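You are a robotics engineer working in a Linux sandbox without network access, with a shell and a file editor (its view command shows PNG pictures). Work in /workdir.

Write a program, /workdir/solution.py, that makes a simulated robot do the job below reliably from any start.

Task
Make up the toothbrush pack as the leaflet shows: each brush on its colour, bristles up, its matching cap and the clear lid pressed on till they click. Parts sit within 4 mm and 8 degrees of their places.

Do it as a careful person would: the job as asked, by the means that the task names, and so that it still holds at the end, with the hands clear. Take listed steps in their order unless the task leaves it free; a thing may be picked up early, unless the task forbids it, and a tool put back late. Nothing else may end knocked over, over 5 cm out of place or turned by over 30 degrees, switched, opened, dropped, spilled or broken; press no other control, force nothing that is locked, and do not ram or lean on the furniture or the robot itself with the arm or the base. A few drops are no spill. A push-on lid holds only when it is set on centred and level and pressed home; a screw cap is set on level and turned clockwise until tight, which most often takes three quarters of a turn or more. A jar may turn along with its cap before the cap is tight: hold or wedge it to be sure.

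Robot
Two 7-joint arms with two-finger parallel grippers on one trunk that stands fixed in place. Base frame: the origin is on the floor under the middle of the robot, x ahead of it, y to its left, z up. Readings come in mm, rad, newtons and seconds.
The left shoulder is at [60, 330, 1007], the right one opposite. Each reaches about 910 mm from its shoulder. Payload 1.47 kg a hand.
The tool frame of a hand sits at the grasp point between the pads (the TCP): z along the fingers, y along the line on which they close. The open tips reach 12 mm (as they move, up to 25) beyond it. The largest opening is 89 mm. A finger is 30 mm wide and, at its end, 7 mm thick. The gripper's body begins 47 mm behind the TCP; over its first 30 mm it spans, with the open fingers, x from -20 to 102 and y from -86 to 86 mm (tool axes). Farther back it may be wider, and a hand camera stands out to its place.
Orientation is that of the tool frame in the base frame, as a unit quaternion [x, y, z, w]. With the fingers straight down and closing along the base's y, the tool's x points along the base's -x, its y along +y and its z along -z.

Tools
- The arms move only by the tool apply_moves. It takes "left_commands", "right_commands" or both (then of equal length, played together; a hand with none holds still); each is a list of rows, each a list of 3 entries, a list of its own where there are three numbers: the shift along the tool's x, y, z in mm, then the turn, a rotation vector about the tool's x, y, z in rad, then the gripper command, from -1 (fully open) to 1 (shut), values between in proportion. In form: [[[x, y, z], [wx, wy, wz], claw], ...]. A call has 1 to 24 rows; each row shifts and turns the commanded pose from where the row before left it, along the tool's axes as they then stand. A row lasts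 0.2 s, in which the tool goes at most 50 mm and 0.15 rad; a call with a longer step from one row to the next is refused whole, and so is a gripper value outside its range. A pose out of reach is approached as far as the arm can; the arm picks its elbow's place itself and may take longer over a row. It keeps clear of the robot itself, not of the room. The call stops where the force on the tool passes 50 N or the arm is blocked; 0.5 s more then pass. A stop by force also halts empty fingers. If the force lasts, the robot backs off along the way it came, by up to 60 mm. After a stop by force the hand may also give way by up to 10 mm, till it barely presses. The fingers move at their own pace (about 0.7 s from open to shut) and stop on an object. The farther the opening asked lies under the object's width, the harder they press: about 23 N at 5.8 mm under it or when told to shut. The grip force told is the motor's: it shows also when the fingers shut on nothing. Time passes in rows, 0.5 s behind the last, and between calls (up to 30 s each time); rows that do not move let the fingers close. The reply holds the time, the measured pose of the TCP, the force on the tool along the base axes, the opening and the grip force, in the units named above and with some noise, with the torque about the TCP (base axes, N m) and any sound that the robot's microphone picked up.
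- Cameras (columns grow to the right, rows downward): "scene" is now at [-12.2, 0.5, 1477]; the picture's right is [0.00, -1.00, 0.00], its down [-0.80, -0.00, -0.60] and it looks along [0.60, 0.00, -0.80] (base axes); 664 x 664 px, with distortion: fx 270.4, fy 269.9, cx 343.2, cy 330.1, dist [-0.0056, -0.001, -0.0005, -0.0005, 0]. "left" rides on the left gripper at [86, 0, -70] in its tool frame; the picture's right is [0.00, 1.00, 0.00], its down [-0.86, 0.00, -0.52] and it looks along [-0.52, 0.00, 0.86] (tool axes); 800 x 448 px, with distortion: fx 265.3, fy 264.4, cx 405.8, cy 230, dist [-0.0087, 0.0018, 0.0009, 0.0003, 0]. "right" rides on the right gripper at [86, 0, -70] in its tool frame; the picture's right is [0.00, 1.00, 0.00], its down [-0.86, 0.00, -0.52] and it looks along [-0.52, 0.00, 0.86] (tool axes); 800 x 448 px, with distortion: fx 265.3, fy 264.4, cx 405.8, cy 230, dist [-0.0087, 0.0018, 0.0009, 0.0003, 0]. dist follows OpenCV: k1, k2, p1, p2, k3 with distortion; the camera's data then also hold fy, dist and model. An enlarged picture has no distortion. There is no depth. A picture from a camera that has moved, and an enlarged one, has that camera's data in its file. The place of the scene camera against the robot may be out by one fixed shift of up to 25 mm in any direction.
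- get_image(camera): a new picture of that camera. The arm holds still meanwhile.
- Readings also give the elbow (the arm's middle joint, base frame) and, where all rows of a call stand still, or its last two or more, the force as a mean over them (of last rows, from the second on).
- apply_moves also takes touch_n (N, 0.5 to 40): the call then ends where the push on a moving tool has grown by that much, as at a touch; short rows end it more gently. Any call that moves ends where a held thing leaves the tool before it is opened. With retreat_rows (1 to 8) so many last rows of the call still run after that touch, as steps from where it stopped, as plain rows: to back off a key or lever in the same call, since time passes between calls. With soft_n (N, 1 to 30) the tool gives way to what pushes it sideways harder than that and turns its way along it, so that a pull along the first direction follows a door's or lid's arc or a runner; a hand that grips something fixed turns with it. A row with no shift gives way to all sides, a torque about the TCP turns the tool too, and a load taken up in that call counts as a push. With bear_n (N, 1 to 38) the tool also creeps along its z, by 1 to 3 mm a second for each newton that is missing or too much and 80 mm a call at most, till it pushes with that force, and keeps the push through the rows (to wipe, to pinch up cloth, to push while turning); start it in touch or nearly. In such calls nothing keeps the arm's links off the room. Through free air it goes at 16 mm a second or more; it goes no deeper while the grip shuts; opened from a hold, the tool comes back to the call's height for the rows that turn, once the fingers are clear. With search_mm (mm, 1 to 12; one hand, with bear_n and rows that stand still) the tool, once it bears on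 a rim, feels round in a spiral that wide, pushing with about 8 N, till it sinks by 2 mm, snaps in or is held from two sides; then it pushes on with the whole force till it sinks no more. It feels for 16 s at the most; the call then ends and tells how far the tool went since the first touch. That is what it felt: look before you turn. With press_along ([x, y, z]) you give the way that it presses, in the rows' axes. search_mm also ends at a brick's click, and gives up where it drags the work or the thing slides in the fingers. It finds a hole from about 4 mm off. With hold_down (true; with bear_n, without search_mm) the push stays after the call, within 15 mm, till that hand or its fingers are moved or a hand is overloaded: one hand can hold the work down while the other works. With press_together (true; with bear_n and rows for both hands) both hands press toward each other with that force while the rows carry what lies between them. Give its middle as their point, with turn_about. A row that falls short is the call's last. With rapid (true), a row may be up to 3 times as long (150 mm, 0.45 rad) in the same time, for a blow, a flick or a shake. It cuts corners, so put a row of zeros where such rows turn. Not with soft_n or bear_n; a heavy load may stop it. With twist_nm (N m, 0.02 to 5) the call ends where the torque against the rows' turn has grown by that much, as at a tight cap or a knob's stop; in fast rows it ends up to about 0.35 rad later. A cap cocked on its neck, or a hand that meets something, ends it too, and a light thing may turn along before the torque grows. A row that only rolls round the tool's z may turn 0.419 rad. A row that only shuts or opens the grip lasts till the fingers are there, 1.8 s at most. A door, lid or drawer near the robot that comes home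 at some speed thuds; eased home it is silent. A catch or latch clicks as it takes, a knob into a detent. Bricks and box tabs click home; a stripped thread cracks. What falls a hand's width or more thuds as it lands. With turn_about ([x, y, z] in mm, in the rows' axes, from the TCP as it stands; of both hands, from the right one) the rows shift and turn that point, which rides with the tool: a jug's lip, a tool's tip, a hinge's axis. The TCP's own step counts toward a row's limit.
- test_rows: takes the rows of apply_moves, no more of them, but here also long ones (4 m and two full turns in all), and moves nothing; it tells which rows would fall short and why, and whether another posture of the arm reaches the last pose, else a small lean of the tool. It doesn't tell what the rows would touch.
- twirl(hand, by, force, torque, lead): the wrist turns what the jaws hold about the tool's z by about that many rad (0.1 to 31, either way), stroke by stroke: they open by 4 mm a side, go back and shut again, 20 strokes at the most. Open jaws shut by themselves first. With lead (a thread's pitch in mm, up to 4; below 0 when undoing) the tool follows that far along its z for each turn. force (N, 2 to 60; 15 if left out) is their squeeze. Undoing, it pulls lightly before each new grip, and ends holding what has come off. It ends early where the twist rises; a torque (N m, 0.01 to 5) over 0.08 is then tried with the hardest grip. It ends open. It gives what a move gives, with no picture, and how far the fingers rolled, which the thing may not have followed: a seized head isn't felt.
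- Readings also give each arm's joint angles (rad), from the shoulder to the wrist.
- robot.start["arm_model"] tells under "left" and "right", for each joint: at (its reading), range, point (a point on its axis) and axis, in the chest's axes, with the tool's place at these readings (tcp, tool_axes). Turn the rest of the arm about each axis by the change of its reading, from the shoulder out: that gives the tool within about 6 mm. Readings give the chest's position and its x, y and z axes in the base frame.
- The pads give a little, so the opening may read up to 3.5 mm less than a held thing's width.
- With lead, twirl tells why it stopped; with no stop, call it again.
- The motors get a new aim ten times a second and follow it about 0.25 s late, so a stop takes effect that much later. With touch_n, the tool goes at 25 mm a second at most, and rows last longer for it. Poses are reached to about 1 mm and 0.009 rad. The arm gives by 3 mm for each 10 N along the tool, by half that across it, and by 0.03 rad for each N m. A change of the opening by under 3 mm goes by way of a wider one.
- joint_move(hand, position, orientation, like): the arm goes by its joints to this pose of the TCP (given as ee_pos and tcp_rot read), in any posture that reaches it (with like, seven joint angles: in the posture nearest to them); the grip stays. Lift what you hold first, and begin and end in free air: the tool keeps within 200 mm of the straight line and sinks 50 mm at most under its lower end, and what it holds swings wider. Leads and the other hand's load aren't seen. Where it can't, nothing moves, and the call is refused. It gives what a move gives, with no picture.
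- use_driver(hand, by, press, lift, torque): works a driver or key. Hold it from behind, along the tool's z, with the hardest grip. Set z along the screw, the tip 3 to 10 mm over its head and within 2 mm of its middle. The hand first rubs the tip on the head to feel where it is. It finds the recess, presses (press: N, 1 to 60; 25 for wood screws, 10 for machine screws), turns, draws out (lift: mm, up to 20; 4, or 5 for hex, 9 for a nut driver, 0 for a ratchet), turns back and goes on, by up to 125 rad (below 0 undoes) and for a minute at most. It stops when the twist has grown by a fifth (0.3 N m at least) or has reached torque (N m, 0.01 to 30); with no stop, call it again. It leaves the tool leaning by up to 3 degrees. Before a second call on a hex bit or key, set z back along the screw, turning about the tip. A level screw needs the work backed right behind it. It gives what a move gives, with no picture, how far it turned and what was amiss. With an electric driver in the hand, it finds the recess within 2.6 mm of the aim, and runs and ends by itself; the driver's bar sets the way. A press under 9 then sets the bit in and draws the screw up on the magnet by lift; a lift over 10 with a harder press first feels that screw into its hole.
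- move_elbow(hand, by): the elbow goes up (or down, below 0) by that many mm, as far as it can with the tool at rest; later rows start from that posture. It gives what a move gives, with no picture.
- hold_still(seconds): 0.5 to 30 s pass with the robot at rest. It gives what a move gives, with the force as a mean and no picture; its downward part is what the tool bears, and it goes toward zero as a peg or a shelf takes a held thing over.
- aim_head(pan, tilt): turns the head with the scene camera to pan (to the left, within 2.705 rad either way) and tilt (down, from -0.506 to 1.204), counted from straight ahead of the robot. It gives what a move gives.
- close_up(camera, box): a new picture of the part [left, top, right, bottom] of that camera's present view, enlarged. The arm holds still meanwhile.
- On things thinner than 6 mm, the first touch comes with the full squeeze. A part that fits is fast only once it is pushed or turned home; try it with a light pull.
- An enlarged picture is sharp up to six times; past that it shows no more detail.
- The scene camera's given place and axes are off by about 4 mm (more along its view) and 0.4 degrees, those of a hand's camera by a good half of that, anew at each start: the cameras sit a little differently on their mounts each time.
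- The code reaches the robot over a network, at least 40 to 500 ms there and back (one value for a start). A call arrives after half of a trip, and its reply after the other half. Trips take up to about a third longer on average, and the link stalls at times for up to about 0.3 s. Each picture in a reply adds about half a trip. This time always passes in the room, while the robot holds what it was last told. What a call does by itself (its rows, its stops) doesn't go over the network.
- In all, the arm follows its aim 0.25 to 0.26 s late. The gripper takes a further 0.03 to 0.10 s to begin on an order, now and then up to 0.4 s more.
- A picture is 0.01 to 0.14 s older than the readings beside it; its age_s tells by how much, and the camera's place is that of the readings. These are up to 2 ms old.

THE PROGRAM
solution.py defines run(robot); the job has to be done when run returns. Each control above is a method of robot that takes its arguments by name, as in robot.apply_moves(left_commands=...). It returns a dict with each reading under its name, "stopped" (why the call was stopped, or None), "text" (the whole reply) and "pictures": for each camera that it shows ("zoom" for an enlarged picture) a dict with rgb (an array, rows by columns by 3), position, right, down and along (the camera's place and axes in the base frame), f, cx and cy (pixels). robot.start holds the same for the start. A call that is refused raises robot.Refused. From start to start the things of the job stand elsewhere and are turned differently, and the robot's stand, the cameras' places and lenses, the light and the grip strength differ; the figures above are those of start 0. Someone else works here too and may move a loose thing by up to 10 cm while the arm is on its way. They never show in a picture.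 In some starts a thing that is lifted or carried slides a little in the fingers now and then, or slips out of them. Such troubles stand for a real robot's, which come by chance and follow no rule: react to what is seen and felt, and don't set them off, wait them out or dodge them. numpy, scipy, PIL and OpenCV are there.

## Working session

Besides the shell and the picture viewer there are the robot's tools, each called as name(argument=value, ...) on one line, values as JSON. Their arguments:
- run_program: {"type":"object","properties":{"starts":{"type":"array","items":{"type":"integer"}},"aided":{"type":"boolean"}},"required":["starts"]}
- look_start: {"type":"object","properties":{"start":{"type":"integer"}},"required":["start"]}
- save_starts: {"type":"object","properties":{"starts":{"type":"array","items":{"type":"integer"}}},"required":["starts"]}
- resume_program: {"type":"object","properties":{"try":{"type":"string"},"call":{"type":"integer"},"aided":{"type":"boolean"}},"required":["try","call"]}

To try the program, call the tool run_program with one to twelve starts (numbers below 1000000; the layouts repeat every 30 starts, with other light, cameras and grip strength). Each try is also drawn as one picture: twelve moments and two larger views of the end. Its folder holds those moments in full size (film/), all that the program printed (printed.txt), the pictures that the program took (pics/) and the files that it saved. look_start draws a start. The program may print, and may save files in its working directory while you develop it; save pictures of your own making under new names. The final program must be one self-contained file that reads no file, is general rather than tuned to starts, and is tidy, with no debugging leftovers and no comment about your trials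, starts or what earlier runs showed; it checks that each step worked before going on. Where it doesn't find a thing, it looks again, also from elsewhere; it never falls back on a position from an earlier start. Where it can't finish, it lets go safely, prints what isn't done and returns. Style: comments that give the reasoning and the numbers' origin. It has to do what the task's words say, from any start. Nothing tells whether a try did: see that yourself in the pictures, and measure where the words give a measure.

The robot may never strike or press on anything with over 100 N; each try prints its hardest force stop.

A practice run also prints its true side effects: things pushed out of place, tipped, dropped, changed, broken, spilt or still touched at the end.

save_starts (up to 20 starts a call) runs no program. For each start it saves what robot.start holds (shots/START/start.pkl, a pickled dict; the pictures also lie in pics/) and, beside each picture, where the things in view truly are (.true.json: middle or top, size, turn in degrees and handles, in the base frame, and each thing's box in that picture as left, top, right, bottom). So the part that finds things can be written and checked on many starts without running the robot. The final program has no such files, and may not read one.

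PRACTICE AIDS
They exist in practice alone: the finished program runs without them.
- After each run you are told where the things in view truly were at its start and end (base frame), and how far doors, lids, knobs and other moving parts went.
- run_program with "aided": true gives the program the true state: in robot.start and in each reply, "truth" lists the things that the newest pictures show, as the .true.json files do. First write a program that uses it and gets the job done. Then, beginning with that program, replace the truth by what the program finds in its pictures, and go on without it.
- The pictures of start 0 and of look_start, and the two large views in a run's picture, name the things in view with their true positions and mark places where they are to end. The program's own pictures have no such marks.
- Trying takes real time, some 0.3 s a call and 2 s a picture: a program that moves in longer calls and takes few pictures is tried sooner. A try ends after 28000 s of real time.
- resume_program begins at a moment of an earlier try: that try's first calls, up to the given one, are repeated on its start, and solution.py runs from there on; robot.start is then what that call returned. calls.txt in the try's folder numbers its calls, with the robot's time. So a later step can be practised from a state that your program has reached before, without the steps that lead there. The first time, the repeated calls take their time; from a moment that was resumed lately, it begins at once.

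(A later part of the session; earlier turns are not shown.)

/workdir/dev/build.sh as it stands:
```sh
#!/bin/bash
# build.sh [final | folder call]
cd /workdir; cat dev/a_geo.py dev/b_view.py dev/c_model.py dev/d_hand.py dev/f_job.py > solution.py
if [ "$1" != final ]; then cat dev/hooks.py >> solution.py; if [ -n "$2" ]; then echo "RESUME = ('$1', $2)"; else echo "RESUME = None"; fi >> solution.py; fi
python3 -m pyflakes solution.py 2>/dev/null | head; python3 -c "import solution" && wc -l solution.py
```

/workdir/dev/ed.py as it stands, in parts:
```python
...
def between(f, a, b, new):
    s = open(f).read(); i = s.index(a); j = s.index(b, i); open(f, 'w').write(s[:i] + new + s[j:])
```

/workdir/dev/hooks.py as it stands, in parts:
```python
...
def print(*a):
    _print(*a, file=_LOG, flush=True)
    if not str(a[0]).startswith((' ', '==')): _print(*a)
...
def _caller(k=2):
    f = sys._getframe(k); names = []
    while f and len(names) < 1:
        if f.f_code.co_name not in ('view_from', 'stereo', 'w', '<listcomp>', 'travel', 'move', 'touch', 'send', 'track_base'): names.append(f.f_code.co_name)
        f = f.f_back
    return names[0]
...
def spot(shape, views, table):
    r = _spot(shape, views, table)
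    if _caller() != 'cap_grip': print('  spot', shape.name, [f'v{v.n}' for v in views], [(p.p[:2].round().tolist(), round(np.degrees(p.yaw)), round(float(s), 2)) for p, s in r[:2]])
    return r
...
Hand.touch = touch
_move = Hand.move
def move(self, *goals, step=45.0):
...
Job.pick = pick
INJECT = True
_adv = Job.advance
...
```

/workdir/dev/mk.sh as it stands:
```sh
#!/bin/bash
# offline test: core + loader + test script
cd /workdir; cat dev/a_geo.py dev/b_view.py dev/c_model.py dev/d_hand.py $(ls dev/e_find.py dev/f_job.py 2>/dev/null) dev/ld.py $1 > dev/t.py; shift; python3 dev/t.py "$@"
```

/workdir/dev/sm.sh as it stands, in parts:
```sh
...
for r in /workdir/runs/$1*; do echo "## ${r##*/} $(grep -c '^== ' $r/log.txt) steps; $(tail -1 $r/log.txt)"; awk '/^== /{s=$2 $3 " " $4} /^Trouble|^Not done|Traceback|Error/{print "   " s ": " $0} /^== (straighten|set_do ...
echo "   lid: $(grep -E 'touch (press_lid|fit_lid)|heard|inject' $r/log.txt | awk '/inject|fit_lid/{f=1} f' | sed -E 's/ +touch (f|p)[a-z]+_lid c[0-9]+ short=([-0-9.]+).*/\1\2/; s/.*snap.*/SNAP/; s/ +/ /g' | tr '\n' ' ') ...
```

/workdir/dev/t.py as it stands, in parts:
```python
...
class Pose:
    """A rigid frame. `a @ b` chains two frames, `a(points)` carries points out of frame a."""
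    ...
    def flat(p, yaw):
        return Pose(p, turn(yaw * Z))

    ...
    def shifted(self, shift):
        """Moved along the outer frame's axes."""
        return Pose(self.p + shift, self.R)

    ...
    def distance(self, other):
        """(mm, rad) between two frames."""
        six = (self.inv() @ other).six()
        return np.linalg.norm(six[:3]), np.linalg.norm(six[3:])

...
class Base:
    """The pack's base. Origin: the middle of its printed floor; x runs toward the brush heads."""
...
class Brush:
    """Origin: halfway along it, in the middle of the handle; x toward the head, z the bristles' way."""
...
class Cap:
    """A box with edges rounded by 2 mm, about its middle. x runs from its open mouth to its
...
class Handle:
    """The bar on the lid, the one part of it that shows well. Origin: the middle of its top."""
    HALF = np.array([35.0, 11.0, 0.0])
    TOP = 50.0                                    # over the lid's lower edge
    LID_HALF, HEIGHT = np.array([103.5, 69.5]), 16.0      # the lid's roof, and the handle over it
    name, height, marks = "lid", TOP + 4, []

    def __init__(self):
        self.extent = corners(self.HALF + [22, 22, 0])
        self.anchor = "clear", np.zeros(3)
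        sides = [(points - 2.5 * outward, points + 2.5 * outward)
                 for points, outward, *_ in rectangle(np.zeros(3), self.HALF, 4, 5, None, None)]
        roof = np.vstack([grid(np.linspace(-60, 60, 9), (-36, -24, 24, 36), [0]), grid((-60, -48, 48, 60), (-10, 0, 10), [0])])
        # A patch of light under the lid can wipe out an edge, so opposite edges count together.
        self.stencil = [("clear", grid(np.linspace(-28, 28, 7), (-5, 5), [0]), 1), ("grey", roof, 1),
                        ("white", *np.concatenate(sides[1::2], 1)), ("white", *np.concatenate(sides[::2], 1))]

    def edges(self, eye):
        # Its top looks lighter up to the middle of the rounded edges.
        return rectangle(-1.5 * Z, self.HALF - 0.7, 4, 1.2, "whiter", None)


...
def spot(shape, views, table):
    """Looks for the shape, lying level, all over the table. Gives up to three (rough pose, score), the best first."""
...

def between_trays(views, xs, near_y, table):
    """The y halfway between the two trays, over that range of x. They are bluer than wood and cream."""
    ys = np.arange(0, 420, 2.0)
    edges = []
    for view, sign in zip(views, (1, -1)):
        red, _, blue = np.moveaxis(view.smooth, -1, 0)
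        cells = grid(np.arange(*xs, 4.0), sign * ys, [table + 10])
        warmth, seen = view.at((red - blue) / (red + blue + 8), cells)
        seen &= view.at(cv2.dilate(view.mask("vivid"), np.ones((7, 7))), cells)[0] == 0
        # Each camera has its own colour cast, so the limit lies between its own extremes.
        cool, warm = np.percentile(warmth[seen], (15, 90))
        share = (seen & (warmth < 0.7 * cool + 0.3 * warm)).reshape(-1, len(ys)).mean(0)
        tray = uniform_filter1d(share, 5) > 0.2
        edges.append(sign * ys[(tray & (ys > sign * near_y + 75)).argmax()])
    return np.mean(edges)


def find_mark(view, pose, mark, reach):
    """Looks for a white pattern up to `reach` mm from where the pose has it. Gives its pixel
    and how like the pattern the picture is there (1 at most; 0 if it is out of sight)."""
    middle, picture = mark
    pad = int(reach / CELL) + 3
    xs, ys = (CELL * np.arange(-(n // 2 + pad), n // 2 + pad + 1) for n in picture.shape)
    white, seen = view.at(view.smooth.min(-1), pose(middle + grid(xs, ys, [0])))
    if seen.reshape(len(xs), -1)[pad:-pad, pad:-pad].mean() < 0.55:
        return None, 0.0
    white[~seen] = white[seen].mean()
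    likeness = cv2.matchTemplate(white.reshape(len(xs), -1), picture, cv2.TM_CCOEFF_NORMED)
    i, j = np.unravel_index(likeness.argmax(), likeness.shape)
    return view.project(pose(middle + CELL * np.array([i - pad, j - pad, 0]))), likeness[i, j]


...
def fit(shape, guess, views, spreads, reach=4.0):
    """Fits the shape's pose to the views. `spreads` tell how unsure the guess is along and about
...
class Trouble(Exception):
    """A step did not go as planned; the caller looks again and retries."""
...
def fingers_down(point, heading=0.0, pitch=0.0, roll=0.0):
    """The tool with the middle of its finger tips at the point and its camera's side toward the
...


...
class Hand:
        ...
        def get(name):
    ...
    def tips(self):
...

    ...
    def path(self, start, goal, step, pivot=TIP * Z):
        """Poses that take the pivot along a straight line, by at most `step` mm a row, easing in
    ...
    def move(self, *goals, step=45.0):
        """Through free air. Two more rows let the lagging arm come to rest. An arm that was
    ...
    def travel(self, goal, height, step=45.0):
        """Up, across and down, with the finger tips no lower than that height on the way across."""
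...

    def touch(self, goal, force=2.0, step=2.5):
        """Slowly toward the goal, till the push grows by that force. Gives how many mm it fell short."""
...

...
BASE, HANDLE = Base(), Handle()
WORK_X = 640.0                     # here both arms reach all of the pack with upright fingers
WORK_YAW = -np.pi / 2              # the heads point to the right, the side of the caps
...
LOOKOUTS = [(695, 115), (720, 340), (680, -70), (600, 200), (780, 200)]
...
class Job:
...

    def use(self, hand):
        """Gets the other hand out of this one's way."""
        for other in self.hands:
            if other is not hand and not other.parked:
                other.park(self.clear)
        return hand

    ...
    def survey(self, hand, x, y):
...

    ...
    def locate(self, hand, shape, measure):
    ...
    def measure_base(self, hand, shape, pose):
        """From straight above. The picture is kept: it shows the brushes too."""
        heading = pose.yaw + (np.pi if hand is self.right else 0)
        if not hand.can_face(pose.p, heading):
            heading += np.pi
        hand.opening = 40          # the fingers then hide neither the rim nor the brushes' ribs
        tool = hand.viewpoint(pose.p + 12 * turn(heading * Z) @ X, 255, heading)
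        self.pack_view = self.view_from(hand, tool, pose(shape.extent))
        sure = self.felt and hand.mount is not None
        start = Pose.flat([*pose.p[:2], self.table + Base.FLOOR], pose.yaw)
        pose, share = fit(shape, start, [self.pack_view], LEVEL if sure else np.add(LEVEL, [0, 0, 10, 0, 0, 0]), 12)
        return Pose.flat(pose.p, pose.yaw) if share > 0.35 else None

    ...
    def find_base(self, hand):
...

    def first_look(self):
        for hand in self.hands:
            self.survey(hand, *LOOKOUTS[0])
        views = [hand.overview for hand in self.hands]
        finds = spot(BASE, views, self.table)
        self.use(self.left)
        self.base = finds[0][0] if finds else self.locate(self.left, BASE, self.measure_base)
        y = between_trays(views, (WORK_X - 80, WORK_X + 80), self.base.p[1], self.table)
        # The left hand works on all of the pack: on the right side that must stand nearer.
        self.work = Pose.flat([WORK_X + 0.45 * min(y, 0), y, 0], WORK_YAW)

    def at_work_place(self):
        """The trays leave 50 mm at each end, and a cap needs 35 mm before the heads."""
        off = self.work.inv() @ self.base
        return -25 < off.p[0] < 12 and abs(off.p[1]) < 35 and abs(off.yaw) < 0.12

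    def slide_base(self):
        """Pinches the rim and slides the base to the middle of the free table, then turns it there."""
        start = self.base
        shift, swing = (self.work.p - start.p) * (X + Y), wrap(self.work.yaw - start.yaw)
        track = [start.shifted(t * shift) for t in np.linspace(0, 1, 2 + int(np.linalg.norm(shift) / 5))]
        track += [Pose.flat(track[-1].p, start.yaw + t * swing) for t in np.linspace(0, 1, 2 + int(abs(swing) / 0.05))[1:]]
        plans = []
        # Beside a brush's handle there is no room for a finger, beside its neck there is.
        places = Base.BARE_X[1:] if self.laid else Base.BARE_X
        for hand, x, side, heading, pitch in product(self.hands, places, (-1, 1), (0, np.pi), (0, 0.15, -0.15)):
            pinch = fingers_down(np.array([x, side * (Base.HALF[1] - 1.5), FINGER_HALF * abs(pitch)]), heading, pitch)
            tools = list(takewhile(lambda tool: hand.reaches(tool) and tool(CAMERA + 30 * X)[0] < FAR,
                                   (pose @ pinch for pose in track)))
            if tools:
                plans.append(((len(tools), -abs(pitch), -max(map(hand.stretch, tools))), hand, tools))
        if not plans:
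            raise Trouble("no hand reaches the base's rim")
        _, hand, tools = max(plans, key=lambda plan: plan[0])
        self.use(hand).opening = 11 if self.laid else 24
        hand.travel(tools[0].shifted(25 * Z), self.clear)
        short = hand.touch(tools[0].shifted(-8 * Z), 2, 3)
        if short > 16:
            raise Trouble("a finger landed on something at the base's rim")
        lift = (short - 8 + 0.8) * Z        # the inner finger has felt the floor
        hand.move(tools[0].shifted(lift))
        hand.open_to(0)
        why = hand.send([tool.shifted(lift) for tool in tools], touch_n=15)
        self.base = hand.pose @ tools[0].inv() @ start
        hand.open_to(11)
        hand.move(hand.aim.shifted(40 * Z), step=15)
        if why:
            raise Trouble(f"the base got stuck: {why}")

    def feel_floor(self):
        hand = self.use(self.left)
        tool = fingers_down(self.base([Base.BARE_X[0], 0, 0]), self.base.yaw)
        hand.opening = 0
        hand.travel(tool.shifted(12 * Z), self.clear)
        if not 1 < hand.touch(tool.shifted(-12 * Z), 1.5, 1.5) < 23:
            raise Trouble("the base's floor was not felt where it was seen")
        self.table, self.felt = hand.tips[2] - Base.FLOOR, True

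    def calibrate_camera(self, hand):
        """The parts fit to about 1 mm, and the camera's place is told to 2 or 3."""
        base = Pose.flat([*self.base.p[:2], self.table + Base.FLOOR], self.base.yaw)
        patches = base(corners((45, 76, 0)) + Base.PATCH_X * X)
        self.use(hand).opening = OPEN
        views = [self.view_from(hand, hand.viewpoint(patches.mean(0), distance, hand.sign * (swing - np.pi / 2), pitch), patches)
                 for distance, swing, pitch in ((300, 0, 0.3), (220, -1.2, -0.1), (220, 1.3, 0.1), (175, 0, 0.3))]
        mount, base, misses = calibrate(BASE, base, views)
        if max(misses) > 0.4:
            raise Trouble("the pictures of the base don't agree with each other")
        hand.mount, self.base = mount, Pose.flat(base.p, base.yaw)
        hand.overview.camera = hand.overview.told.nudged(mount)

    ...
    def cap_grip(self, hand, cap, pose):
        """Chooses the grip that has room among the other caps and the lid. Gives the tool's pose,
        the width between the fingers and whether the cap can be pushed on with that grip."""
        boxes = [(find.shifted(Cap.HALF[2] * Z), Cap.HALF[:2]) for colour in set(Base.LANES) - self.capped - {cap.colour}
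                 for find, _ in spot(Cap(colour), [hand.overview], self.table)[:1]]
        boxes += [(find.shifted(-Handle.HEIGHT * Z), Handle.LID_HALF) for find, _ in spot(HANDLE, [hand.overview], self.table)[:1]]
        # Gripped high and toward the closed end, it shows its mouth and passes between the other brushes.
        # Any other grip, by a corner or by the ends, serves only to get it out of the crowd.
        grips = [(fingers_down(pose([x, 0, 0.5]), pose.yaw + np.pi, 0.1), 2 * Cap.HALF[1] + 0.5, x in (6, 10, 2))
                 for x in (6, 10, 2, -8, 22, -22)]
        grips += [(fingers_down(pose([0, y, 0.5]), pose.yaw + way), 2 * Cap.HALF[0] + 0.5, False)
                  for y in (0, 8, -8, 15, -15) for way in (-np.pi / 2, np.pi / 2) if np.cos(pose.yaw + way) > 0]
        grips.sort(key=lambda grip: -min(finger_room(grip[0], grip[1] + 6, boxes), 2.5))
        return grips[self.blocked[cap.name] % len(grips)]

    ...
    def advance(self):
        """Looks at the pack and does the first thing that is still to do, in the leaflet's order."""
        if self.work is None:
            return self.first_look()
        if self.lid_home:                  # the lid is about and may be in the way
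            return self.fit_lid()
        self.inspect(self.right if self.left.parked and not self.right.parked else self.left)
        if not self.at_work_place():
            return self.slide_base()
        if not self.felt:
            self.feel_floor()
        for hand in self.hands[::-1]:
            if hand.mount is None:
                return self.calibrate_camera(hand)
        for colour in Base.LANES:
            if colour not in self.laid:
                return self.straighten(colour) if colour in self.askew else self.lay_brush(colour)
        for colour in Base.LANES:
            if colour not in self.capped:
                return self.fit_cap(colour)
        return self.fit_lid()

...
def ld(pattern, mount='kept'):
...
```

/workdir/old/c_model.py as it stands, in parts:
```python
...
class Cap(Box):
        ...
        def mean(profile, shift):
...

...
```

```bash
cd /workdir; cat > dev/m19.py <<'E'
import json,os
for run in sorted(glob.glob('runs/02[5-9]_*')+glob.glob('runs/03*')):
    if not glob.glob(run+'/002_r_survey*') or not glob.glob(run+'/001_l_survey*'): continue
    l, r = ld(run+'/001_*'), ld(run+'/002_*')
    T = {t['name']: t for v in (l, r) for t in v.d['truth'] or []}
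    if not T: continue
    t0=time.time()
    B = [(round(p.p[1]), round(s,2)) for c in Base.LANES for p, s in spot(Brush(c), [l], 740)[:1]]
    C = [(round(p.p[1]), round(s,2)) for c in Base.LANES for p, s in spot(Cap(c), [r], 740)[:1]]
    t1=time.time()
    L = [(p.p[:2].round().tolist(), round(np.degrees(p.yaw)), round(s,2)) for p, s in spot(HANDLE, [r], 740)]
    tb = [t['centre'][1] for n,t in T.items() if n.endswith('toothbrush')]; tc = [t['centre'][1] for n,t in T.items() if n.endswith('cap')]
    y = (np.median([b[0] for b in B]) - 120 + np.median([c[0] for c in C]) + 40) / 2
    print(run[5:], f'y={y:.0f} true={(np.median(tb)-80+np.median(tc))/2:.0f} old={between_trays([l,r],(560,720),T["toothbrush pack base"]["centre"][1],740):.0f}', len(B), len(C), min(b[1] for b in B), min(c[1] for c in C), f'{t1-t0:.1f}s', L[:2], T.get('pack lid',{}).get('centre'))
E
dev/mk.sh dev/m19.py 2>&1 | sed 's/np.float64//g'
```

```text
025_start11 y=-1 true=-2 old=-5 4 4 0.9 0.98 5.2s [([681.0, -332.0], 0, (0.99)), ([620.0, -3.0], 173, (0.51))] [683.0, -334.0, 769.0]
025_start12 y=50 true=49 old=46 4 4 0.93 0.98 3.9s [([682.0, -282.0], -1, (0.99)), ([653.0, -19.0], -177, (0.64))] [683.0, -284.0, 769.0]
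025_start13 y=28 true=27 old=28 4 4 0.93 0.98 3.9s [([681.0, -280.0], 0, (0.99)), ([765.0, -243.0], 86, (0.56))] [683.0, -284.0, 769.0]
025_start14 y=37 true=36 old=34 4 4 0.86 0.97 5.6s [([729.0, -282.0], 0, (0.72)), ([819.0, -168.0], -93, (0.59))] [733.0, -284.0, 769.0]
027_start15 y=100 true=102 old=103 4 4 0.65 0.96 3.6s [([667.0, -233.0], 172, (0.8)), ([775.0, -138.0], 75, (0.72))] [667.0, -234.0, 769.0]
027_start16 y=-19 true=-21 old=-20 4 4 0.94 0.94 3.5s [([685.0, -330.0], 0, (0.99)), ([702.0, -178.0], 0, (0.73))] [683.0, -334.0, 769.0]
027_start17 y=-58 true=-59 old=-60 4 4 0.9 0.98 4.5s [([734.0, -383.0], 0, (0.93)), ([491.0, -113.0], 15, (0.5))] [733.0, -384.0, 769.0]
027_start18 y=-2 true=-3 old=-3 4 4 0.9 0.98 3.7s [([684.0, -333.0], 0, (0.99)), ([695.0, -83.0], 70, (0.57))] [683.0, -334.0, 769.0]
027_start19 y=2 true=2 old=-1 4 4 0.91 0.98 3.6s [([685.0, -332.0], -1, (0.99)), ([646.0, -210.0], 109, (0.5))] [683.0, -334.0, 769.0]
027_start20 y=35 true=34 old=23 4 4 0.93 0.89 3.4s [([684.0, -283.0], -1, (0.97)), ([703.0, -136.0], 0, (0.75))] [683.0, -284.0, 769.0]
028_start16 y=-142 true=-162 old=-23 1 4 0.37 0.9 3.8s [([683.0, -332.0], 0, (0.98)), ([722.0, -206.0], 89, (0.65))] [683.0, -334.0, 769.0]
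029_start15 y=100 true=102 old=103 4 4 0.59 0.96 3.1s [([667.0, -233.0], 172, (0.81)), ([775.0, -138.0], 74, (0.71))] [667.0, -234.0, 769.0]
029_start21 y=-24 true=-25 old=-28 4 4 0.84 0.93 3.7s [([684.0, -330.0], -180, (0.89)), ([619.0, -94.0], -107, (0.63))] [683.0, -334.0, 769.0]
029_start22 y=-0 true=-2 old=-8 4 4 0.93 0.98 6.1s [([683.0, -330.0], 0, (0.99)), ([652.0, -32.0], 159, (0.72))] [683.0, -334.0, 769.0]
029_start23 y=51 true=50 old=47 4 4 0.88 0.98 3.6s [([730.0, -284.0], -1, (0.99)), ([819.0, -171.0], 87, (0.57))] [733.0, -284.0, 769.0]
029_start24 y=-18 true=-19 old=-20 4 4 0.92 0.86 3.1s [([682.0, -331.0], 1, (0.92)), ([701.0, -178.0], 1, (0.73))] [683.0, -334.0, 769.0]
029_start25 y=-98 true=-100 old=-99 4 4 0.87 0.98 3.6s [([682.0, -430.0], 180, (0.88)), ([623.0, -92.0], 5, (0.66))] [683.0, -434.0, 769.0]
029_start26 y=94 true=92 old=92 4 4 0.88 0.98 4.7s [([680.0, -233.0], -1, (0.99)), ([622.0, -144.0], 7, (0.53))] [683.0, -234.0, 769.0]
029_start27 y=-8 true=-7 old=-9 4 4 0.87 0.98 5.1s [([679.0, -333.0], 0, (0.99)), ([660.0, -67.0], 31, (0.67))] [683.0, -334.0, 769.0]
029_start28 y=-114 true=-109 old=-115 4 4 0.82 0.96 6.2s [([687.0, -317.0], 108, (0.49)), ([643.0, -329.0], 106, (0.49))] [714.0, -455.0, 769.0]
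029_start29 y=-20 true=-20 old=-25 4 4 0.91 0.93 3.7s [([683.0, -332.0], 0, (0.99)), ([701.0, -178.0], 1, (0.73))] [683.0, -334.0, 769.0]
032_start21 y=-24 true=-25 old=-28 4 4 0.84 0.96 3.8s [([684.0, -331.0], 1, (0.99)), ([619.0, -95.0], -108, (0.66))] [683.0, -334.0, 769.0]
032_start25 y=-98 true=-100 old=-99 4 4 0.92 0.98 3.8s [([682.0, -430.0], 179, (0.86)), ([624.0, -92.0], -173, (0.63))] [683.0, -434.0, 769.0]
032_start28 y=-114 true=-109 old=-115 4 4 0.83 0.95 4.0s [([603.0, -340.0], 110, (0.51)), ([687.0, -317.0], 109, (0.5))] [714.0, -455.0, 769.0]
032_start30 y=-12 true=-11 old=-16 4 4 0.83 0.98 6.4s [([683.0, -331.0], 0, (0.99)), ([672.0, -231.0], -179, (0.52))] [683.0, -334.0, 769.0]
032_start31 y=50 true=50 old=48 4 4 0.9 0.98 4.1s [([683.0, -282.0], 0, (0.99)), ([673.0, -187.0], -1, (0.61))] [683.0, -284.0, 769.0]
032_start32 y=-3 true=-3 old=-4 4 4 0.9 0.98 3.4s [([730.0, -328.0], -1, (0.73)), ([819.0, -212.0], 89, (0.57))] [733.0, -334.0, 769.0]
032_start33 y=52 true=49 old=43 4 4 0.89 0.88 3.2s [([683.0, -280.0], 0, (0.99)), ([728.0, -166.0], 101, (0.53))] [683.0, -284.0, 769.0]
032_start34 y=-58 true=-58 old=-57 4 4 0.97 0.92 3.7s [([734.0, -382.0], -1, (0.98)), ([672.0, -124.0], -105, (0.83))] [733.0, -384.0, 769.0]
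032_start35 y=-128 true=-127 old=-118 4 4 0.98 0.84 3.1s [([682.0, -215.0], 91, (0.75)), ([683.0, -306.0], 89, (0.72))] [713.0, -460.0, 769.0]
032_start36 y=-60 true=-58 old=-109 4 4 0.92 0.82 2.9s [([726.0, -158.0], 90, (0.78)), ([721.0, -246.0], 90, (0.72))] [683.0, -384.0, 769.0]
032_start37 y=-70 true=-69 old=-74 4 4 0.96 0.98 6.0s [([684.0, -381.0], 0, (0.87)), ([628.0, -42.0], 83, (0.71))] [683.0, -384.0, 769.0]
032_start38 y=52 true=54 old=49 4 4 0.91 0.98 3.9s [([682.0, -285.0], 0, (0.99)), ([626.0, -189.0], 1, (0.52))] [683.0, -284.0, 769.0]
```

```bash
cd /workdir; grep -h -E '^  ! ' runs/*/log.txt | sed -E 's/c[0-9]+//; s/[-0-9.]+/N/g' | cut -c1-170 | sort | uniq -c | sort -rn | head -20; grep -l -i -E 'lost|slip' runs/*/log.txt runs/*/printed.txt; grep -h '^Trouble' runs/0[23]*/log.txt | sed -E 's/[-0-9.]+/N/g; s/blue|pink|green|orange//' | sort | uniq -c | sort -rn | head -30; grep -H 'fit check_grip' runs/0[23]*/log.txt | python3 -c "
import sys,re,numpy as np
for l in sys.stdin:
    d=np.array(re.search(r'd=\[(.*?)\]',l).group(1).split(),float)
    if np.linalg.norm(d[[0,2]])>2.5 or abs(d[3:]).max()>4: print(l[5:16],l.split('check_grip')[1][:80])
"
```

```text
    111   !  apply_moves  ['heard: snap']
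     30   !  apply_moves None ['left hand out of reach, approached as far as the arm can: row N (row N: the arm is stretched; short by N mm and N rad)']
     22   !  apply_moves None ['heard: snap']
      3   !  apply_moves None ['right hand out of reach, approached as far as the arm can: row N (row N: the arm is stretched; short by N mm and N rad)']
      1   !  apply_moves stopped in row N (left hand): the force on the tool passed its limit at N N (the readings are from after the stop); the commanded pose is now the measure
     14 Trouble: the left hand can't reach [ N N  N]
     12 Trouble: the fingers shut to N mm at the  cap
      7 Trouble: the pictures of the base don't agree with each other
      7 Trouble: a finger landed on something at the base's rim
      6 Trouble: a finger landed on something at the  cap
      4 Trouble: the lid is nowhere to be seen
      4 Trouble: the lid did not click
      3 Trouble: the right hand was stopped: out of reach
      3 Trouble: the lid did not click; it stood N mm high
      2 Trouble: the  cap did not go on
      1 Trouble: the right hand was stopped: stopped in row N (left hand): the force on the tool passed its limit at N N (the readings are from after the stop); the commanded pose is now the measured one
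      1 Trouble: the left hand was stopped: out of reach
      1 Trouble: the fingers shut to N mm at the lid
025_start11  blue brush v17 s=0.64 d=[-1.   0.5 -2.8  0.   0.   0. ] at [593.7  -8.9 771.1] 
025_start11  green brush v25 s=0.62 d=[-0.6  0.  -3.7  0.  -0.   0. ] at [654.4 -10.2 769. ]
025_start12  blue brush v17 s=0.68 d=[-1.4  0.  -4.1  0.   0.  -0.3] at [591.7  45.6 769.8] 
025_start12  green brush v25 s=0.65 d=[-1.3  0.2 -3.5  0.  -0.  -0.2] at [654.9  45.9 769.8]
025_start13  blue brush v17 s=0.64 d=[-1.2  0.4 -3.2 -0.  -0.  -0.1] at [593.5  23.4 768.2] 
025_start13  pink brush v21 s=0.48 d=[-1.3  0.1 -2.4 -0.   0.   0. ] at [626.7  25.  772.2] 
025_start13  green brush v25 s=0.58 d=[-1.6  0.1 -3.8  0.   0.  -0. ] at [655.6  23.5 770.8]
025_start14  blue brush v17 s=0.63 d=[-1.2 -0.3 -3.1 -0.   0.  -0. ] at [597.3  37.  771.6] 
025_start14  green brush v25 s=0.53 d=[-1.1  0.3 -2.8 -0.  -0.  -0.1] at [659.9  37.  770.3]
027_start17  pink brush v21 s=0.58 d=[ 3.  -0.1 -2.9  0.   7.8  0.1] at [620.9 -62.7 773.8] 
027_start17  green brush v25 s=0.69 d=[ 0.2  0.3 -1.5  0.   4.9  0. ] at [658.8 -59.9 777.8]
027_start17  orange brush v29 s=0.68 d=[-0.1  0.1  1.4  0.   5.7 -0. ] at [687.8 -58.4 780.2
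027_start17  blue cap v33 s=0.39 d=[-0.   1.1 -4.4  0.  -0.  -0. ] at [ 594.8 -181.8  763.5]
027_start18  blue brush v17 s=0.67 d=[ 0.7  0.4 -0.9  0.   4.8 -0.2] at [593.3  -8.3 772.6] 
027_start18  pink brush v21 s=0.65 d=[ 3.1  0.2 -1.2  0.   7.5 -0.2] at [620.5 -10.2 773.2] 
027_start18  green brush v25 s=0.69 d=[ 1.2  0.   2.9 -0.   5.8  0.3] at [650.8  -4.9 777.5]
027_start19  pink brush v21 s=0.64 d=[ 1.9  0.1 -2.2  0.   6.1 -0. ] at [625.2  -7.7 773.5] 
029_start15  orange brush v31 s=0.72 d=[ 0.7 -0.2  2.8 -0.   4.1  0.1] at [686.  104.6 775.2
029_start21  pink brush v21 s=0.59 d=[ 2.1 -0.3 -3.6  0.   4.4 -0.3] at [627.1 -31.8 767.6] 
029_start22  pink brush v21 s=0.57 d=[ 2.7  0.  -3.6  0.   5.9  0. ] at [626.4 -12.  769.2] 
029_start22  green brush v25 s=0.60 d=[0.6 0.1 1.9 0.  4.3 0.1] at [654.   -6.6 776.8] -90.3
029_start24  blue brush v17 s=0.70 d=[ 0.4 -0.   0.3  0.   4.1  0. ] at [593.6 -18.3 773.6] 
029_start24  green brush v25 s=0.59 d=[ 0.3  0.2  2.7 -0.   3.9 -0. ] at [657.6 -18.6 777.3]
029_start24  orange brush v29 s=0.67 d=[ 0.5 -0.3  0.2 -0.   5.3  0. ] at [689.6 -20.4 776.9
029_start29  blue brush v17 s=0.71 d=[0.  0.6 0.1 0.  4.6 0.2] at [592.8 -17.6 771.6] -90.0 
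032_start25  pink brush v21 s=0.68 d=[ 0.1  0.   2.1  0.   4.3 -0. ] at [580.2 -97.8 775.2] 
032_start25  green brush v25 s=0.67 d=[-0.1  0.4  2.5  0.   5.1 -0.2] at [611.3 -96.4 775.3]
032_start25  orange brush v29 s=0.69 d=[ 0.5 -0.2  2.8  0.   5.7 -0.2] at [640.7 -98.7 776.1
032_start33  pink brush v21 s=0.68 d=[ 0.   0.1  2.7  0.   4.5 -0.2] at [620.7  39.3 778.5] 
032_start33  orange brush v29 s=0.68 d=[ 0.4  0.1  2.6 -0.   5.4 -0.1] at [683.4  39.  775.1
032_start38  pink brush v21 s=0.69 d=[ 2.   0.4 -2.   0.   5.8 -0.2] at [626.   47.2 769.1] 
```

```bash
cd /workdir; mkdir -p old/c4; cp dev/{a_geo,b_view,c_model,d_hand,f_job,hooks}.py old/c4/; python3 - <<'E'
import sys; sys.path.insert(0,'dev'); from ed import *
between(M, 'def between_trays', 'def find_mark', '')
between(J, '    def first_look(self):', '    def at_work_place', '''    def first_look(self):
        """Finds the base, and its work place halfway between the two trays."""
        for hand in self.hands:
            self.survey(hand, *LOOKOUTS[0])
        finds = spot(BASE, [hand.overview for hand in self.hands], self.table)
        self.base = finds[0][0] if finds else self.locate(self.use(self.left), BASE, self.measure_base)
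        # The trays' inner edges lie 120 mm from the brushes' middles and 40 mm from the caps'.
        edges = []
        for hand, kind, margin in ((self.left, Brush, 120), (self.right, Cap, 40)):
            ys = [pose.p[1] for colour in Base.LANES for pose, _ in spot(kind(colour), [hand.overview], self.table)[:1]]
            edges += [np.median(ys) - hand.sign * margin] if len(ys) > 2 else []
        y = np.mean(edges) if len(edges) == 2 else self.base.p[1]
        # The left hand works on all of the pack: on the right side that must stand nearer.
        self.work = Pose.flat([WORK_X + 0.45 * min(y, 0), y, 0], WORK_YAW)

''')
sub(J, '''        start = self.base
        shift, swing''', '''        start = self.level(self.base)
        shift, swing''')
sub(J, '''        short = hand.touch(tools[0].shifted(-8 * Z), 2, 3)
        if short > 16:
            raise Trouble("a finger landed on something at the base's rim")
        lift = (short - 8 + 0.8) * Z        # the inner finger has felt the floor
        hand.move(tools[0].shifted(lift))
        hand.open_to(0)
''', '''        high = hand.touch(tools[0].shifted(-12 * Z), 2, 3) - 12
        if abs(high) > (3 if self.felt else 11):
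            raise Trouble("the base's floor was not felt beside its rim")
        lift = (high + 0.8) * Z             # just off the floor that the inner finger has felt
        hand.move(tools[0].shifted(lift))
        hand.open_to(0)
''')
between(J, '    def feel_floor(self):', '    def calibrate_camera', '''    def feel_floor(self):
        hand, base = self.use(self.left), self.level(self.base)
        tool = fingers_down(base([Base.BARE_X[0], 0, 0]), base.yaw)
        hand.opening = 0
        hand.travel(tool.shifted(16 * Z), self.clear)
        short, height = hand.touch(tool.shifted(-12 * Z), 1.5, 1.5), hand.tips[2]
        self.find_base(hand)               # had it been moved meanwhile, that was the table
        if not 1 < short < 23 or base.distance(self.level(self.base))[0] > 12:
            raise Trouble("the base's floor was not felt where it was seen")
        self.table, self.felt = height - Base.FLOOR, True

''')
sub(J, "base = Pose.flat([*self.base.p[:2], self.table + Base.FLOOR], self.base.yaw)\n        patches", "base = self.level(self.base)\n        patches")
sub(J, '''        if max(misses) > 0.4:
''', '''        if max(misses) > 0.4:
            self.felt = False              # a wrong height would do that too
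''')
sub(J, '''        start = Pose.flat([*pose.p[:2], self.table + Base.FLOOR], pose.yaw)
        pose, share = fit(shape, start, [self.pack_view]''', '''        pose, share = fit(shape, self.level(pose), [self.pack_view]''')
sub(J, '''    def use(self, hand):''', '''    def level(self, base):
        """The base's pose put flat on the table; one picture tells its height to 10 mm at best."""
        return Pose.flat([*base.p[:2], self.table + Base.FLOOR], base.yaw)

    def use(self, hand):''')
sub(J, '''        if not self.felt:
            self.feel_floor()
''', '''        if not self.felt:
            self.feel_floor()
''')
sub(J, '''        boxes += [(find.shifted(-Handle.HEIGHT * Z), Handle.LID_HALF) for find, _ in spot(HANDLE, [hand.overview], self.table)[:1]]
''', '')
sub(J, 'Chooses the grip that has room among the other caps and the lid. Gives', 'Chooses a grip with room among the other caps, the next one after each failure. Gives')
sub(J, '''x in (6, 10, 2))
                 for x in (6, 10, 2, -8, 22, -22)]''', '''0 < x < 12)
                 for x in (6, 2, 10, -8, 22, -22)]''')
sub(M, '''    LID_HALF, HEIGHT = np.array([103.5, 69.5]), 16.0      # the lid's roof, and the handle over it
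''', '')
sub(K, '''_move = Hand.move''', '''_open = Hand.open_to
def open_to(self, o):
    _open(self, o)
    if o == 0: print(f'  shut {_caller()} gap={self.gap}')
Hand.open_to = open_to
_move = Hand.move''')
sub(K, 'INJECT = True', 'INJECT = False')
sub(K, "if _caller() != 'cap_grip':", "if _caller() != 'cap_grip' and (_caller() != 'first_look' or shape is BASE):")
E
grep -n "LID_HALF\|HEIGHT" dev/[a-f]_*.py; dev/build.sh
```

```text
1356 solution.py
```

run_program(starts=[21,35,36,39,40,41,42,43,44,45], aided=true)

```text
start 21: the program ran to its end; ended at 663 s after 299 calls; force stops 0; side effects: none; picture: runs/033_start21/film.png
truly, at the start (base frame, mm): toothbrush pack base middle [601.0, -40.0, 750.0], turned 78.0 degrees; blue toothbrush middle [683.0, 250.0, 763.0], turned -174.0 degrees; pink toothbrush middle [583.0, 240.0, 763.0], turned -174.0 degrees; green toothbrush middle [733.0, 255.0, 763.0], turned -174.0 degrees; orange toothbrush middle [633.0, 245.0, 763.0], turned -174.0 degrees; blue brush cap middle [658.0, -217.0, 754.0], turned 180.0 degrees; pink brush cap middle [758.0, -217.0, 754.0], turned 180.0 degrees; green brush cap middle [608.0, -217.0, 754.0], turned 180.0 degrees; orange brush cap middle [708.0, -217.0, 754.0], turned 180.0 degrees; pack lid middle [683.0, -334.0, 769.0], turned 0.0 degrees; toothbrush tray middle [658.0, 246.0, 747.0], turned -84.0 degrees
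truly, at the end (base frame, mm): toothbrush pack base middle [638.0, -25.0, 750.0], turned -89.0 degrees; blue toothbrush middle [591.0, -25.0, 762.0], turned -180.0 degrees; pink toothbrush middle [623.0, -25.0, 762.0], turned -180.0 degrees; green toothbrush middle [654.0, -25.0, 762.0], turned -179.0 degrees; orange toothbrush middle [684.0, -23.0, 762.0], turned -179.0 degrees; blue brush cap middle [592.0, -102.0, 756.0], turned -180.0 degrees; pink brush cap middle [623.0, -103.0, 756.0], turned -180.0 degrees; green brush cap middle [654.0, -103.0, 756.0], turned -179.0 degrees; orange brush cap middle [685.0, -101.0, 756.0], turned -179.0 degrees; pack lid middle [638.0, -25.0, 769.0], turned 90.0 degrees; toothbrush tray middle [658.0, 246.0, 747.0], turned -84.0 degrees; cap tray middle [683.0, -297.0, 747.0], turned -90.0 degrees
The pack is made up.
calls 299 pictures 54 clock 663.3 real 474

start 35: the program ran to its end; ended at 736 s after 314 calls; force stops 0; side effects: none; picture: runs/033_start35/film.png
truly, at the start (base frame, mm): toothbrush pack base middle [698.0, -107.0, 750.0], turned 171.0 degrees; blue toothbrush middle [749.0, 168.0, 763.0], turned 174.0 degrees; pink toothbrush middle [650.0, 178.0, 763.0], turned 174.0 degrees; green toothbrush middle [799.0, 163.0, 763.0], turned 174.0 degrees; orange toothbrush middle [700.0, 173.0, 763.0], turned 174.0 degrees; blue brush cap middle [709.0, -340.0, 754.0], turned 170.0 degrees; pink brush cap middle [807.0, -358.0, 754.0], turned 170.0 degrees; green brush cap middle [659.0, -331.0, 754.0], turned 170.0 degrees; orange brush cap middle [758.0, -349.0, 754.0], turned 170.0 degrees; pack lid middle [713.0, -460.0, 769.0], turned -10.0 degrees; toothbrush tray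 middle [724.0, 169.0, 747.0], turned -96.0 degrees
truly, at the end (base frame, mm): toothbrush pack base middle [588.0, -126.0, 750.0], turned -89.0 degrees; blue toothbrush middle [541.0, -127.0, 762.0], turned -180.0 degrees; pink toothbrush middle [572.0, -126.0, 762.0], turned -179.0 degrees; green toothbrush middle [603.0, -126.0, 762.0], turned -179.0 degrees; orange toothbrush middle [634.0, -126.0, 762.0], turned -179.0 degrees; blue brush cap middle [542.0, -205.0, 756.0], turned -180.0 degrees; pink brush cap middle [573.0, -204.0, 756.0], turned -179.0 degrees; green brush cap middle [604.0, -203.0, 756.0], turned -179.0 degrees; orange brush cap middle [635.0, -203.0, 756.0], turned -179.0 degrees; pack lid middle [588.0, -126.0, 771.0], turned 91.0 degrees; cap tray middle [719.0, -423.0, 747.0], turned -100.0 degrees; toothbrush tray middle [724.0, 169.0, 747.0], turned -96.0 degrees
The pack is made up.
calls 314 pictures 59 clock 736.4 real 538

start 36: the program ran to its end; ended at 646 s after 294 calls; force stops 0; side effects: none; picture: runs/033_start36/film.png
truly, at the start (base frame, mm): toothbrush pack base middle [666.0, -71.0, 750.0], turned -145.0 degrees; blue toothbrush middle [725.0, 227.0, 763.0], turned 173.0 degrees; pink toothbrush middle [626.0, 239.0, 763.0], turned 173.0 degrees; green toothbrush middle [775.0, 222.0, 763.0], turned 173.0 degrees; orange toothbrush middle [675.0, 233.0, 763.0], turned 173.0 degrees; blue brush cap middle [658.0, -267.0, 754.0], turned 180.0 degrees; pink brush cap middle [758.0, -267.0, 754.0], turned 180.0 degrees; green brush cap middle [608.0, -267.0, 754.0], turned 180.0 degrees; orange brush cap middle [708.0, -267.0, 754.0], turned 180.0 degrees; pack lid middle [683.0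, -384.0, 769.0], turned 0.0 degrees; toothbrush tray middle [700.0, 229.0, 747.0], turned -97.0 degrees
truly, at the end (base frame, mm): toothbrush pack base middle [619.0, -62.0, 750.0], turned -89.0 degrees; blue toothbrush middle [572.0, -63.0, 762.0], turned -179.0 degrees; pink toothbrush middle [603.0, -62.0, 762.0], turned -180.0 degrees; green toothbrush middle [634.0, -61.0, 762.0], turned -180.0 degrees; orange toothbrush middle [665.0, -60.0, 762.0], turned -180.0 degrees; blue brush cap middle [573.0, -140.0, 756.0], turned -179.0 degrees; pink brush cap middle [604.0, -140.0, 756.0], turned -180.0 degrees; green brush cap middle [634.0, -139.0, 756.0], turned -180.0 degrees; orange brush cap middle [665.0, -138.0, 756.0], turned -180.0 degrees; pack lid middle [619.0, -62.0, 769.0], turned 91.0 degrees; cap tray middle [683.0, -347.0, 747.0], turned -90.0 degrees; toothbrush tray middle [700.0, 229.0, 747.0], turned -97.0 degrees
The pack is made up.
calls 294 pictures 57 clock 646.1 real 488

start 39: the program ran to its end; ended at 648 s after 289 calls; force stops 0; side effects: none; picture: runs/033_start39/film.png
truly, at the start (base frame, mm): toothbrush pack base middle [693.0, -1.0, 750.0], turned 166.0 degrees; blue toothbrush middle [694.0, 281.0, 763.0], turned -159.0 degrees; pink toothbrush middle [600.0, 245.0, 763.0], turned -159.0 degrees; green toothbrush middle [740.0, 299.0, 763.0], turned -159.0 degrees; orange toothbrush middle [647.0, 263.0, 763.0], turned -159.0 degrees; blue brush cap middle [658.0, -217.0, 754.0], turned 180.0 degrees; pink brush cap middle [758.0, -217.0, 754.0], turned 180.0 degrees; green brush cap middle [608.0, -217.0, 754.0], turned 180.0 degrees; orange brush cap middle [708.0, -217.0, 754.0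], turned 180.0 degrees; pack lid middle [683.0, -334.0, 769.0], turned 0.0 degrees; toothbrush tray middle [671.0, 271.0, 747.0], turned -69.0 degrees; cap tray middle [683.0, -297.0, 747.0], turned -90.0 degrees
truly, at the end (base frame, mm): toothbrush pack base middle [641.0, -10.0, 750.0], turned -90.0 degrees; blue toothbrush middle [595.0, -10.0, 762.0], turned -180.0 degrees; pink toothbrush middle [625.0, -9.0, 762.0], turned -180.0 degrees; green toothbrush middle [656.0, -10.0, 762.0], turned -180.0 degrees; orange toothbrush middle [687.0, -10.0, 762.0], turned -180.0 degrees; blue brush cap middle [595.0, -87.0, 756.0], turned -180.0 degrees; pink brush cap middle [626.0, -87.0, 756.0], turned -180.0 degrees; green brush cap middle [657.0, -88.0, 756.0], turned -180.0 degrees; orange brush cap middle [687.0, -88.0, 756.0], turned -180.0 degrees; pack lid middle [641.0, -10.0, 769.0], turned 90.0 degrees; toothbrush tray middle [671.0, 271.0, 747.0], turned -69.0 degrees; cap tray middle [683.0, -297.0, 747.0], turned -90.0 degrees
The pack is made up.
calls 289 pictures 53 clock 647.8 real 456

start 40: the program ran to its end; ended at 657 s after 307 calls; force stops 0; side effects: none; picture: runs/033_start40/film.png
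truly, at the start (base frame, mm): toothbrush pack base middle [709.0, 73.0, 750.0], turned -135.0 degrees; blue toothbrush middle [708.0, 365.0, 763.0], turned 179.0 degrees; pink toothbrush middle [608.0, 367.0, 763.0], turned 179.0 degrees; green toothbrush middle [758.0, 364.0, 763.0], turned 179.0 degrees; orange toothbrush middle [658.0, 366.0, 763.0], turned 179.0 degrees; blue brush cap middle [658.0, -117.0, 754.0], turned -180.0 degrees; pink brush cap middle [758.0, -117.0, 754.0], turned 180.0 degrees; green brush cap middle [608.0, -117.0, 754.0], turned 180.0 degrees; orange brush cap middle [708.0, -117.0, 754.0], turned 180.0 degrees; pack lid middle [683.0, -234.0, 769.0], turned 0.0 degrees
truly, at the end (base frame, mm): toothbrush pack base middle [649.0, 87.0, 750.0], turned -90.0 degrees; blue toothbrush middle [602.0, 85.0, 762.0], turned -180.0 degrees; pink toothbrush middle [634.0, 87.0, 762.0], turned 179.0 degrees; green toothbrush middle [664.0, 88.0, 762.0], turned -180.0 degrees; orange toothbrush middle [695.0, 87.0, 762.0], turned -180.0 degrees; blue brush cap middle [602.0, 8.0, 756.0], turned -180.0 degrees; pink brush cap middle [632.0, 9.0, 756.0], turned 179.0 degrees; green brush cap middle [664.0, 10.0, 756.0], turned -180.0 degrees; orange brush cap middle [696.0, 10.0, 756.0], turned -180.0 degrees; pack lid middle [649.0, 87.0, 769.0], turned 90.0 degrees; toothbrush tray middle [683.0, 364.0, 747.0], turned -91.0 degrees; cap tray middle [683.0, -197.0, 747.0], turned -90.0 degrees
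The pack is made up.
calls 307 pictures 53 clock 657.0 real 456

start 41: the program ran to its end; ended at 672 s after 296 calls; force stops 0; side effects: none; picture: runs/033_start41/film.png
truly, at the start (base frame, mm): toothbrush pack base middle [644.0, 28.0, 750.0], turned -7.0 degrees; blue toothbrush middle [690.0, 287.0, 763.0], turned 166.0 degrees; pink toothbrush middle [593.0, 311.0, 763.0], turned 166.0 degrees; green toothbrush middle [738.0, 276.0, 763.0], turned 166.0 degrees; orange toothbrush middle [641.0, 299.0, 763.0], turned 166.0 degrees; blue brush cap middle [658.0, -217.0, 754.0], turned 180.0 degrees; pink brush cap middle [758.0, -217.0, 754.0], turned 180.0 degrees; green brush cap middle [608.0, -217.0, 754.0], turned 180.0 degrees; orange brush cap middle [708.0, -217.0, 754.0], turned 180.0 degrees; pack lid middle [683.0, -334.0, 769.0], turned 0.0 degrees; cap tray middle [683.0, -297.0, 747.0], turned -90.0 degrees
truly, at the end (base frame, mm): toothbrush pack base middle [649.0, -4.0, 750.0], turned -90.0 degrees; blue toothbrush middle [602.0, -4.0, 762.0], turned 180.0 degrees; pink toothbrush middle [633.0, -4.0, 762.0], turned 180.0 degrees; green toothbrush middle [665.0, -3.0, 762.0], turned 180.0 degrees; orange toothbrush middle [695.0, -4.0, 762.0], turned 180.0 degrees; blue brush cap middle [602.0, -82.0, 756.0], turned 180.0 degrees; pink brush cap middle [633.0, -81.0, 756.0], turned 180.0 degrees; green brush cap middle [664.0, -81.0, 756.0], turned 180.0 degrees; orange brush cap middle [695.0, -81.0, 756.0], turned 180.0 degrees; pack lid middle [649.0, -4.0, 769.0], turned 90.0 degrees; toothbrush tray middle [665.0, 292.0, 747.0], turned -104.0 degrees; cap tray middle [683.0, -297.0, 747.0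], turned -90.0 degrees
The pack is made up.
calls 296 pictures 53 clock 671.5 real 465

start 42: the program ran to its end; ended at 635 s after 287 calls; force stops 0; side effects: none; picture: runs/033_start42/film.png
truly, at the start (base frame, mm): toothbrush pack base middle [687.0, 17.0, 750.0], turned 6.0 degrees; blue toothbrush middle [712.0, 346.0, 763.0], turned -176.0 degrees; pink toothbrush middle [612.0, 340.0, 763.0], turned -176.0 degrees; green toothbrush middle [762.0, 349.0, 763.0], turned -176.0 degrees; orange toothbrush middle [662.0, 343.0, 763.0], turned -176.0 degrees; blue brush cap middle [658.0, -167.0, 754.0], turned 180.0 degrees; pink brush cap middle [758.0, -167.0, 754.0], turned 180.0 degrees; green brush cap middle [608.0, -167.0, 754.0], turned 180.0 degrees; orange brush cap middle [708.0, -167.0, 754.0], turned 180.0 degrees; pack lid middle [683.0, -284.0, 769.0], turned 0.0 degrees; cap tray middle [683.0, -247.0, 747.0], turned -90.0 degrees
truly, at the end (base frame, mm): toothbrush pack base middle [647.0, 49.0, 750.0], turned -90.0 degrees; blue toothbrush middle [600.0, 49.0, 762.0], turned 180.0 degrees; pink toothbrush middle [632.0, 47.0, 762.0], turned -180.0 degrees; green toothbrush middle [662.0, 49.0, 762.0], turned 180.0 degrees; orange toothbrush middle [693.0, 50.0, 762.0], turned -180.0 degrees; blue brush cap middle [600.0, -29.0, 756.0], turned 180.0 degrees; pink brush cap middle [632.0, -31.0, 756.0], turned -180.0 degrees; green brush cap middle [662.0, -29.0, 756.0], turned 180.0 degrees; orange brush cap middle [694.0, -28.0, 756.0], turned -180.0 degrees; pack lid middle [647.0, 49.0, 771.0], turned 91.0 degrees; toothbrush tray middle [687.0, 343.0, 747.0], turned -86.0 degrees; cap tray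 middle [683.0, -247.0, 747.0], turned -90.0 degrees
The pack is made up.
calls 287 pictures 53 clock 635.2 real 458

start 43: the program ran to its end; ended at 744 s after 318 calls; force stops 0; side effects: none; picture: runs/033_start43/film.png
truly, at the start (base frame, mm): toothbrush pack base middle [611.0, 39.0, 750.0], turned 25.0 degrees; blue toothbrush middle [712.0, 299.0, 763.0], turned 174.0 degrees; pink toothbrush middle [612.0, 308.0, 763.0], turned 174.0 degrees; green toothbrush middle [762.0, 294.0, 763.0], turned 174.0 degrees; orange toothbrush middle [662.0, 304.0, 763.0], turned 174.0 degrees; blue brush cap middle [658.0, -167.0, 754.0], turned 180.0 degrees; pink brush cap middle [758.0, -167.0, 754.0], turned 180.0 degrees; green brush cap middle [608.0, -167.0, 754.0], turned 180.0 degrees; orange brush cap middle [708.0, -167.0, 754.0], turned 180.0 degrees; pack lid middle [683.0, -284.0, 769.0], turned 0.0 degrees
truly, at the end (base frame, mm): toothbrush pack base middle [648.0, 21.0, 750.0], turned -89.0 degrees; blue toothbrush middle [601.0, 20.0, 762.0], turned -180.0 degrees; pink toothbrush middle [632.0, 21.0, 762.0], turned -180.0 degrees; green toothbrush middle [663.0, 21.0, 762.0], turned -179.0 degrees; orange toothbrush middle [694.0, 22.0, 762.0], turned -179.0 degrees; blue brush cap middle [601.0, -57.0, 756.0], turned -180.0 degrees; pink brush cap middle [632.0, -57.0, 756.0], turned -180.0 degrees; green brush cap middle [664.0, -57.0, 756.0], turned -179.0 degrees; orange brush cap middle [695.0, -56.0, 756.0], turned -179.0 degrees; pack lid middle [648.0, 21.0, 769.0], turned 91.0 degrees; toothbrush tray middle [687.0, 300.0, 747.0], turned -96.0 degrees; cap tray middle [683.0, -247.0, 747.0],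 turned -90.0 degrees
The pack is made up.
calls 318 pictures 53 clock 743.8 real 496

start 44: the program ran to its end; ended at 678 s after 315 calls; force stops 0; side effects: none; picture: runs/033_start44/film.png
truly, at the start (base frame, mm): toothbrush pack base middle [689.0, 49.0, 750.0], turned -178.0 degrees; blue toothbrush middle [753.0, 321.0, 763.0], turned -177.0 degrees; pink toothbrush middle [653.0, 315.0, 763.0], turned -177.0 degrees; green toothbrush middle [803.0, 324.0, 763.0], turned -177.0 degrees; orange toothbrush middle [703.0, 318.0, 763.0], turned -177.0 degrees; blue brush cap middle [708.0, -167.0, 754.0], turned 180.0 degrees; pink brush cap middle [808.0, -167.0, 754.0], turned 180.0 degrees; green brush cap middle [658.0, -167.0, 754.0], turned 180.0 degrees; orange brush cap middle [758.0, -167.0, 754.0], turned 180.0 degrees; pack lid middle [733.0, -284.0, 769.0], turned 0.0 degrees; cap tray middle [733.0, -247.0, 747.0], turned -90.0 degrees
truly, at the end (base frame, mm): toothbrush pack base middle [649.0, 42.0, 750.0], turned -90.0 degrees; blue toothbrush middle [603.0, 41.0, 762.0], turned -180.0 degrees; pink toothbrush middle [634.0, 42.0, 762.0], turned 179.0 degrees; green toothbrush middle [664.0, 42.0, 762.0], turned 180.0 degrees; orange toothbrush middle [695.0, 42.0, 762.0], turned 180.0 degrees; blue brush cap middle [603.0, -36.0, 756.0], turned -180.0 degrees; pink brush cap middle [632.0, -36.0, 756.0], turned 179.0 degrees; green brush cap middle [664.0, -36.0, 756.0], turned 180.0 degrees; orange brush cap middle [695.0, -36.0, 756.0], turned 180.0 degrees; pack lid middle [649.0, 42.0, 769.0], turned 90.0 degrees; toothbrush tray middle [728.0, 318.0, 747.0], turned -87.0 degrees; cap tray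 middle [733.0, -247.0, 747.0], turned -90.0 degrees
The pack is made up.
calls 315 pictures 53 clock 678.4 real 478

start 45: the program ran to its end; ended at 691 s after 318 calls; force stops 0; side effects: none; picture: runs/033_start45/film.png
truly, at the start (base frame, mm): toothbrush pack base middle [620.0, 110.0, 750.0], turned 78.0 degrees; blue toothbrush middle [709.0, 402.0, 763.0], turned -177.0 degrees; pink toothbrush middle [609.0, 397.0, 763.0], turned -177.0 degrees; green toothbrush middle [759.0, 405.0, 763.0], turned -177.0 degrees; orange toothbrush middle [659.0, 400.0, 763.0], turned -177.0 degrees; blue brush cap middle [659.0, -114.0, 754.0], turned 172.0 degrees; pink brush cap middle [758.0, -129.0, 754.0], turned 172.0 degrees; green brush cap middle [610.0, -107.0, 754.0], turned 172.0 degrees; orange brush cap middle [709.0, -121.0, 754.0], turned 172.0 degrees; pack lid middle [667.0, -234.0, 769.0], turned -8.0 degrees; toothbrush tray middle [684.0, 399.0, 747.0], turned -87.0 degrees
truly, at the end (base frame, mm): toothbrush pack base middle [649.0, 102.0, 750.0], turned -90.0 degrees; blue toothbrush middle [602.0, 103.0, 762.0], turned 180.0 degrees; pink toothbrush middle [633.0, 102.0, 762.0], turned 180.0 degrees; green toothbrush middle [664.0, 103.0, 762.0], turned -180.0 degrees; orange toothbrush middle [695.0, 103.0, 762.0], turned -180.0 degrees; blue brush cap middle [602.0, 25.0, 756.0], turned 180.0 degrees; pink brush cap middle [633.0, 24.0, 756.0], turned -180.0 degrees; green brush cap middle [664.0, 25.0, 756.0], turned -180.0 degrees; orange brush cap middle [695.0, 25.0, 756.0], turned -180.0 degrees; pack lid middle [649.0, 102.0, 769.0], turned 90.0 degrees; toothbrush tray middle [684.0, 399.0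, 747.0], turned -87.0 degrees; cap tray middle [672.0, -197.0, 747.0], turned -98.0 degrees
Trouble: the fingers shut to 0.0 mm at the orange cap
The pack is made up.
calls 318 pictures 59 clock 690.9 real 496
```

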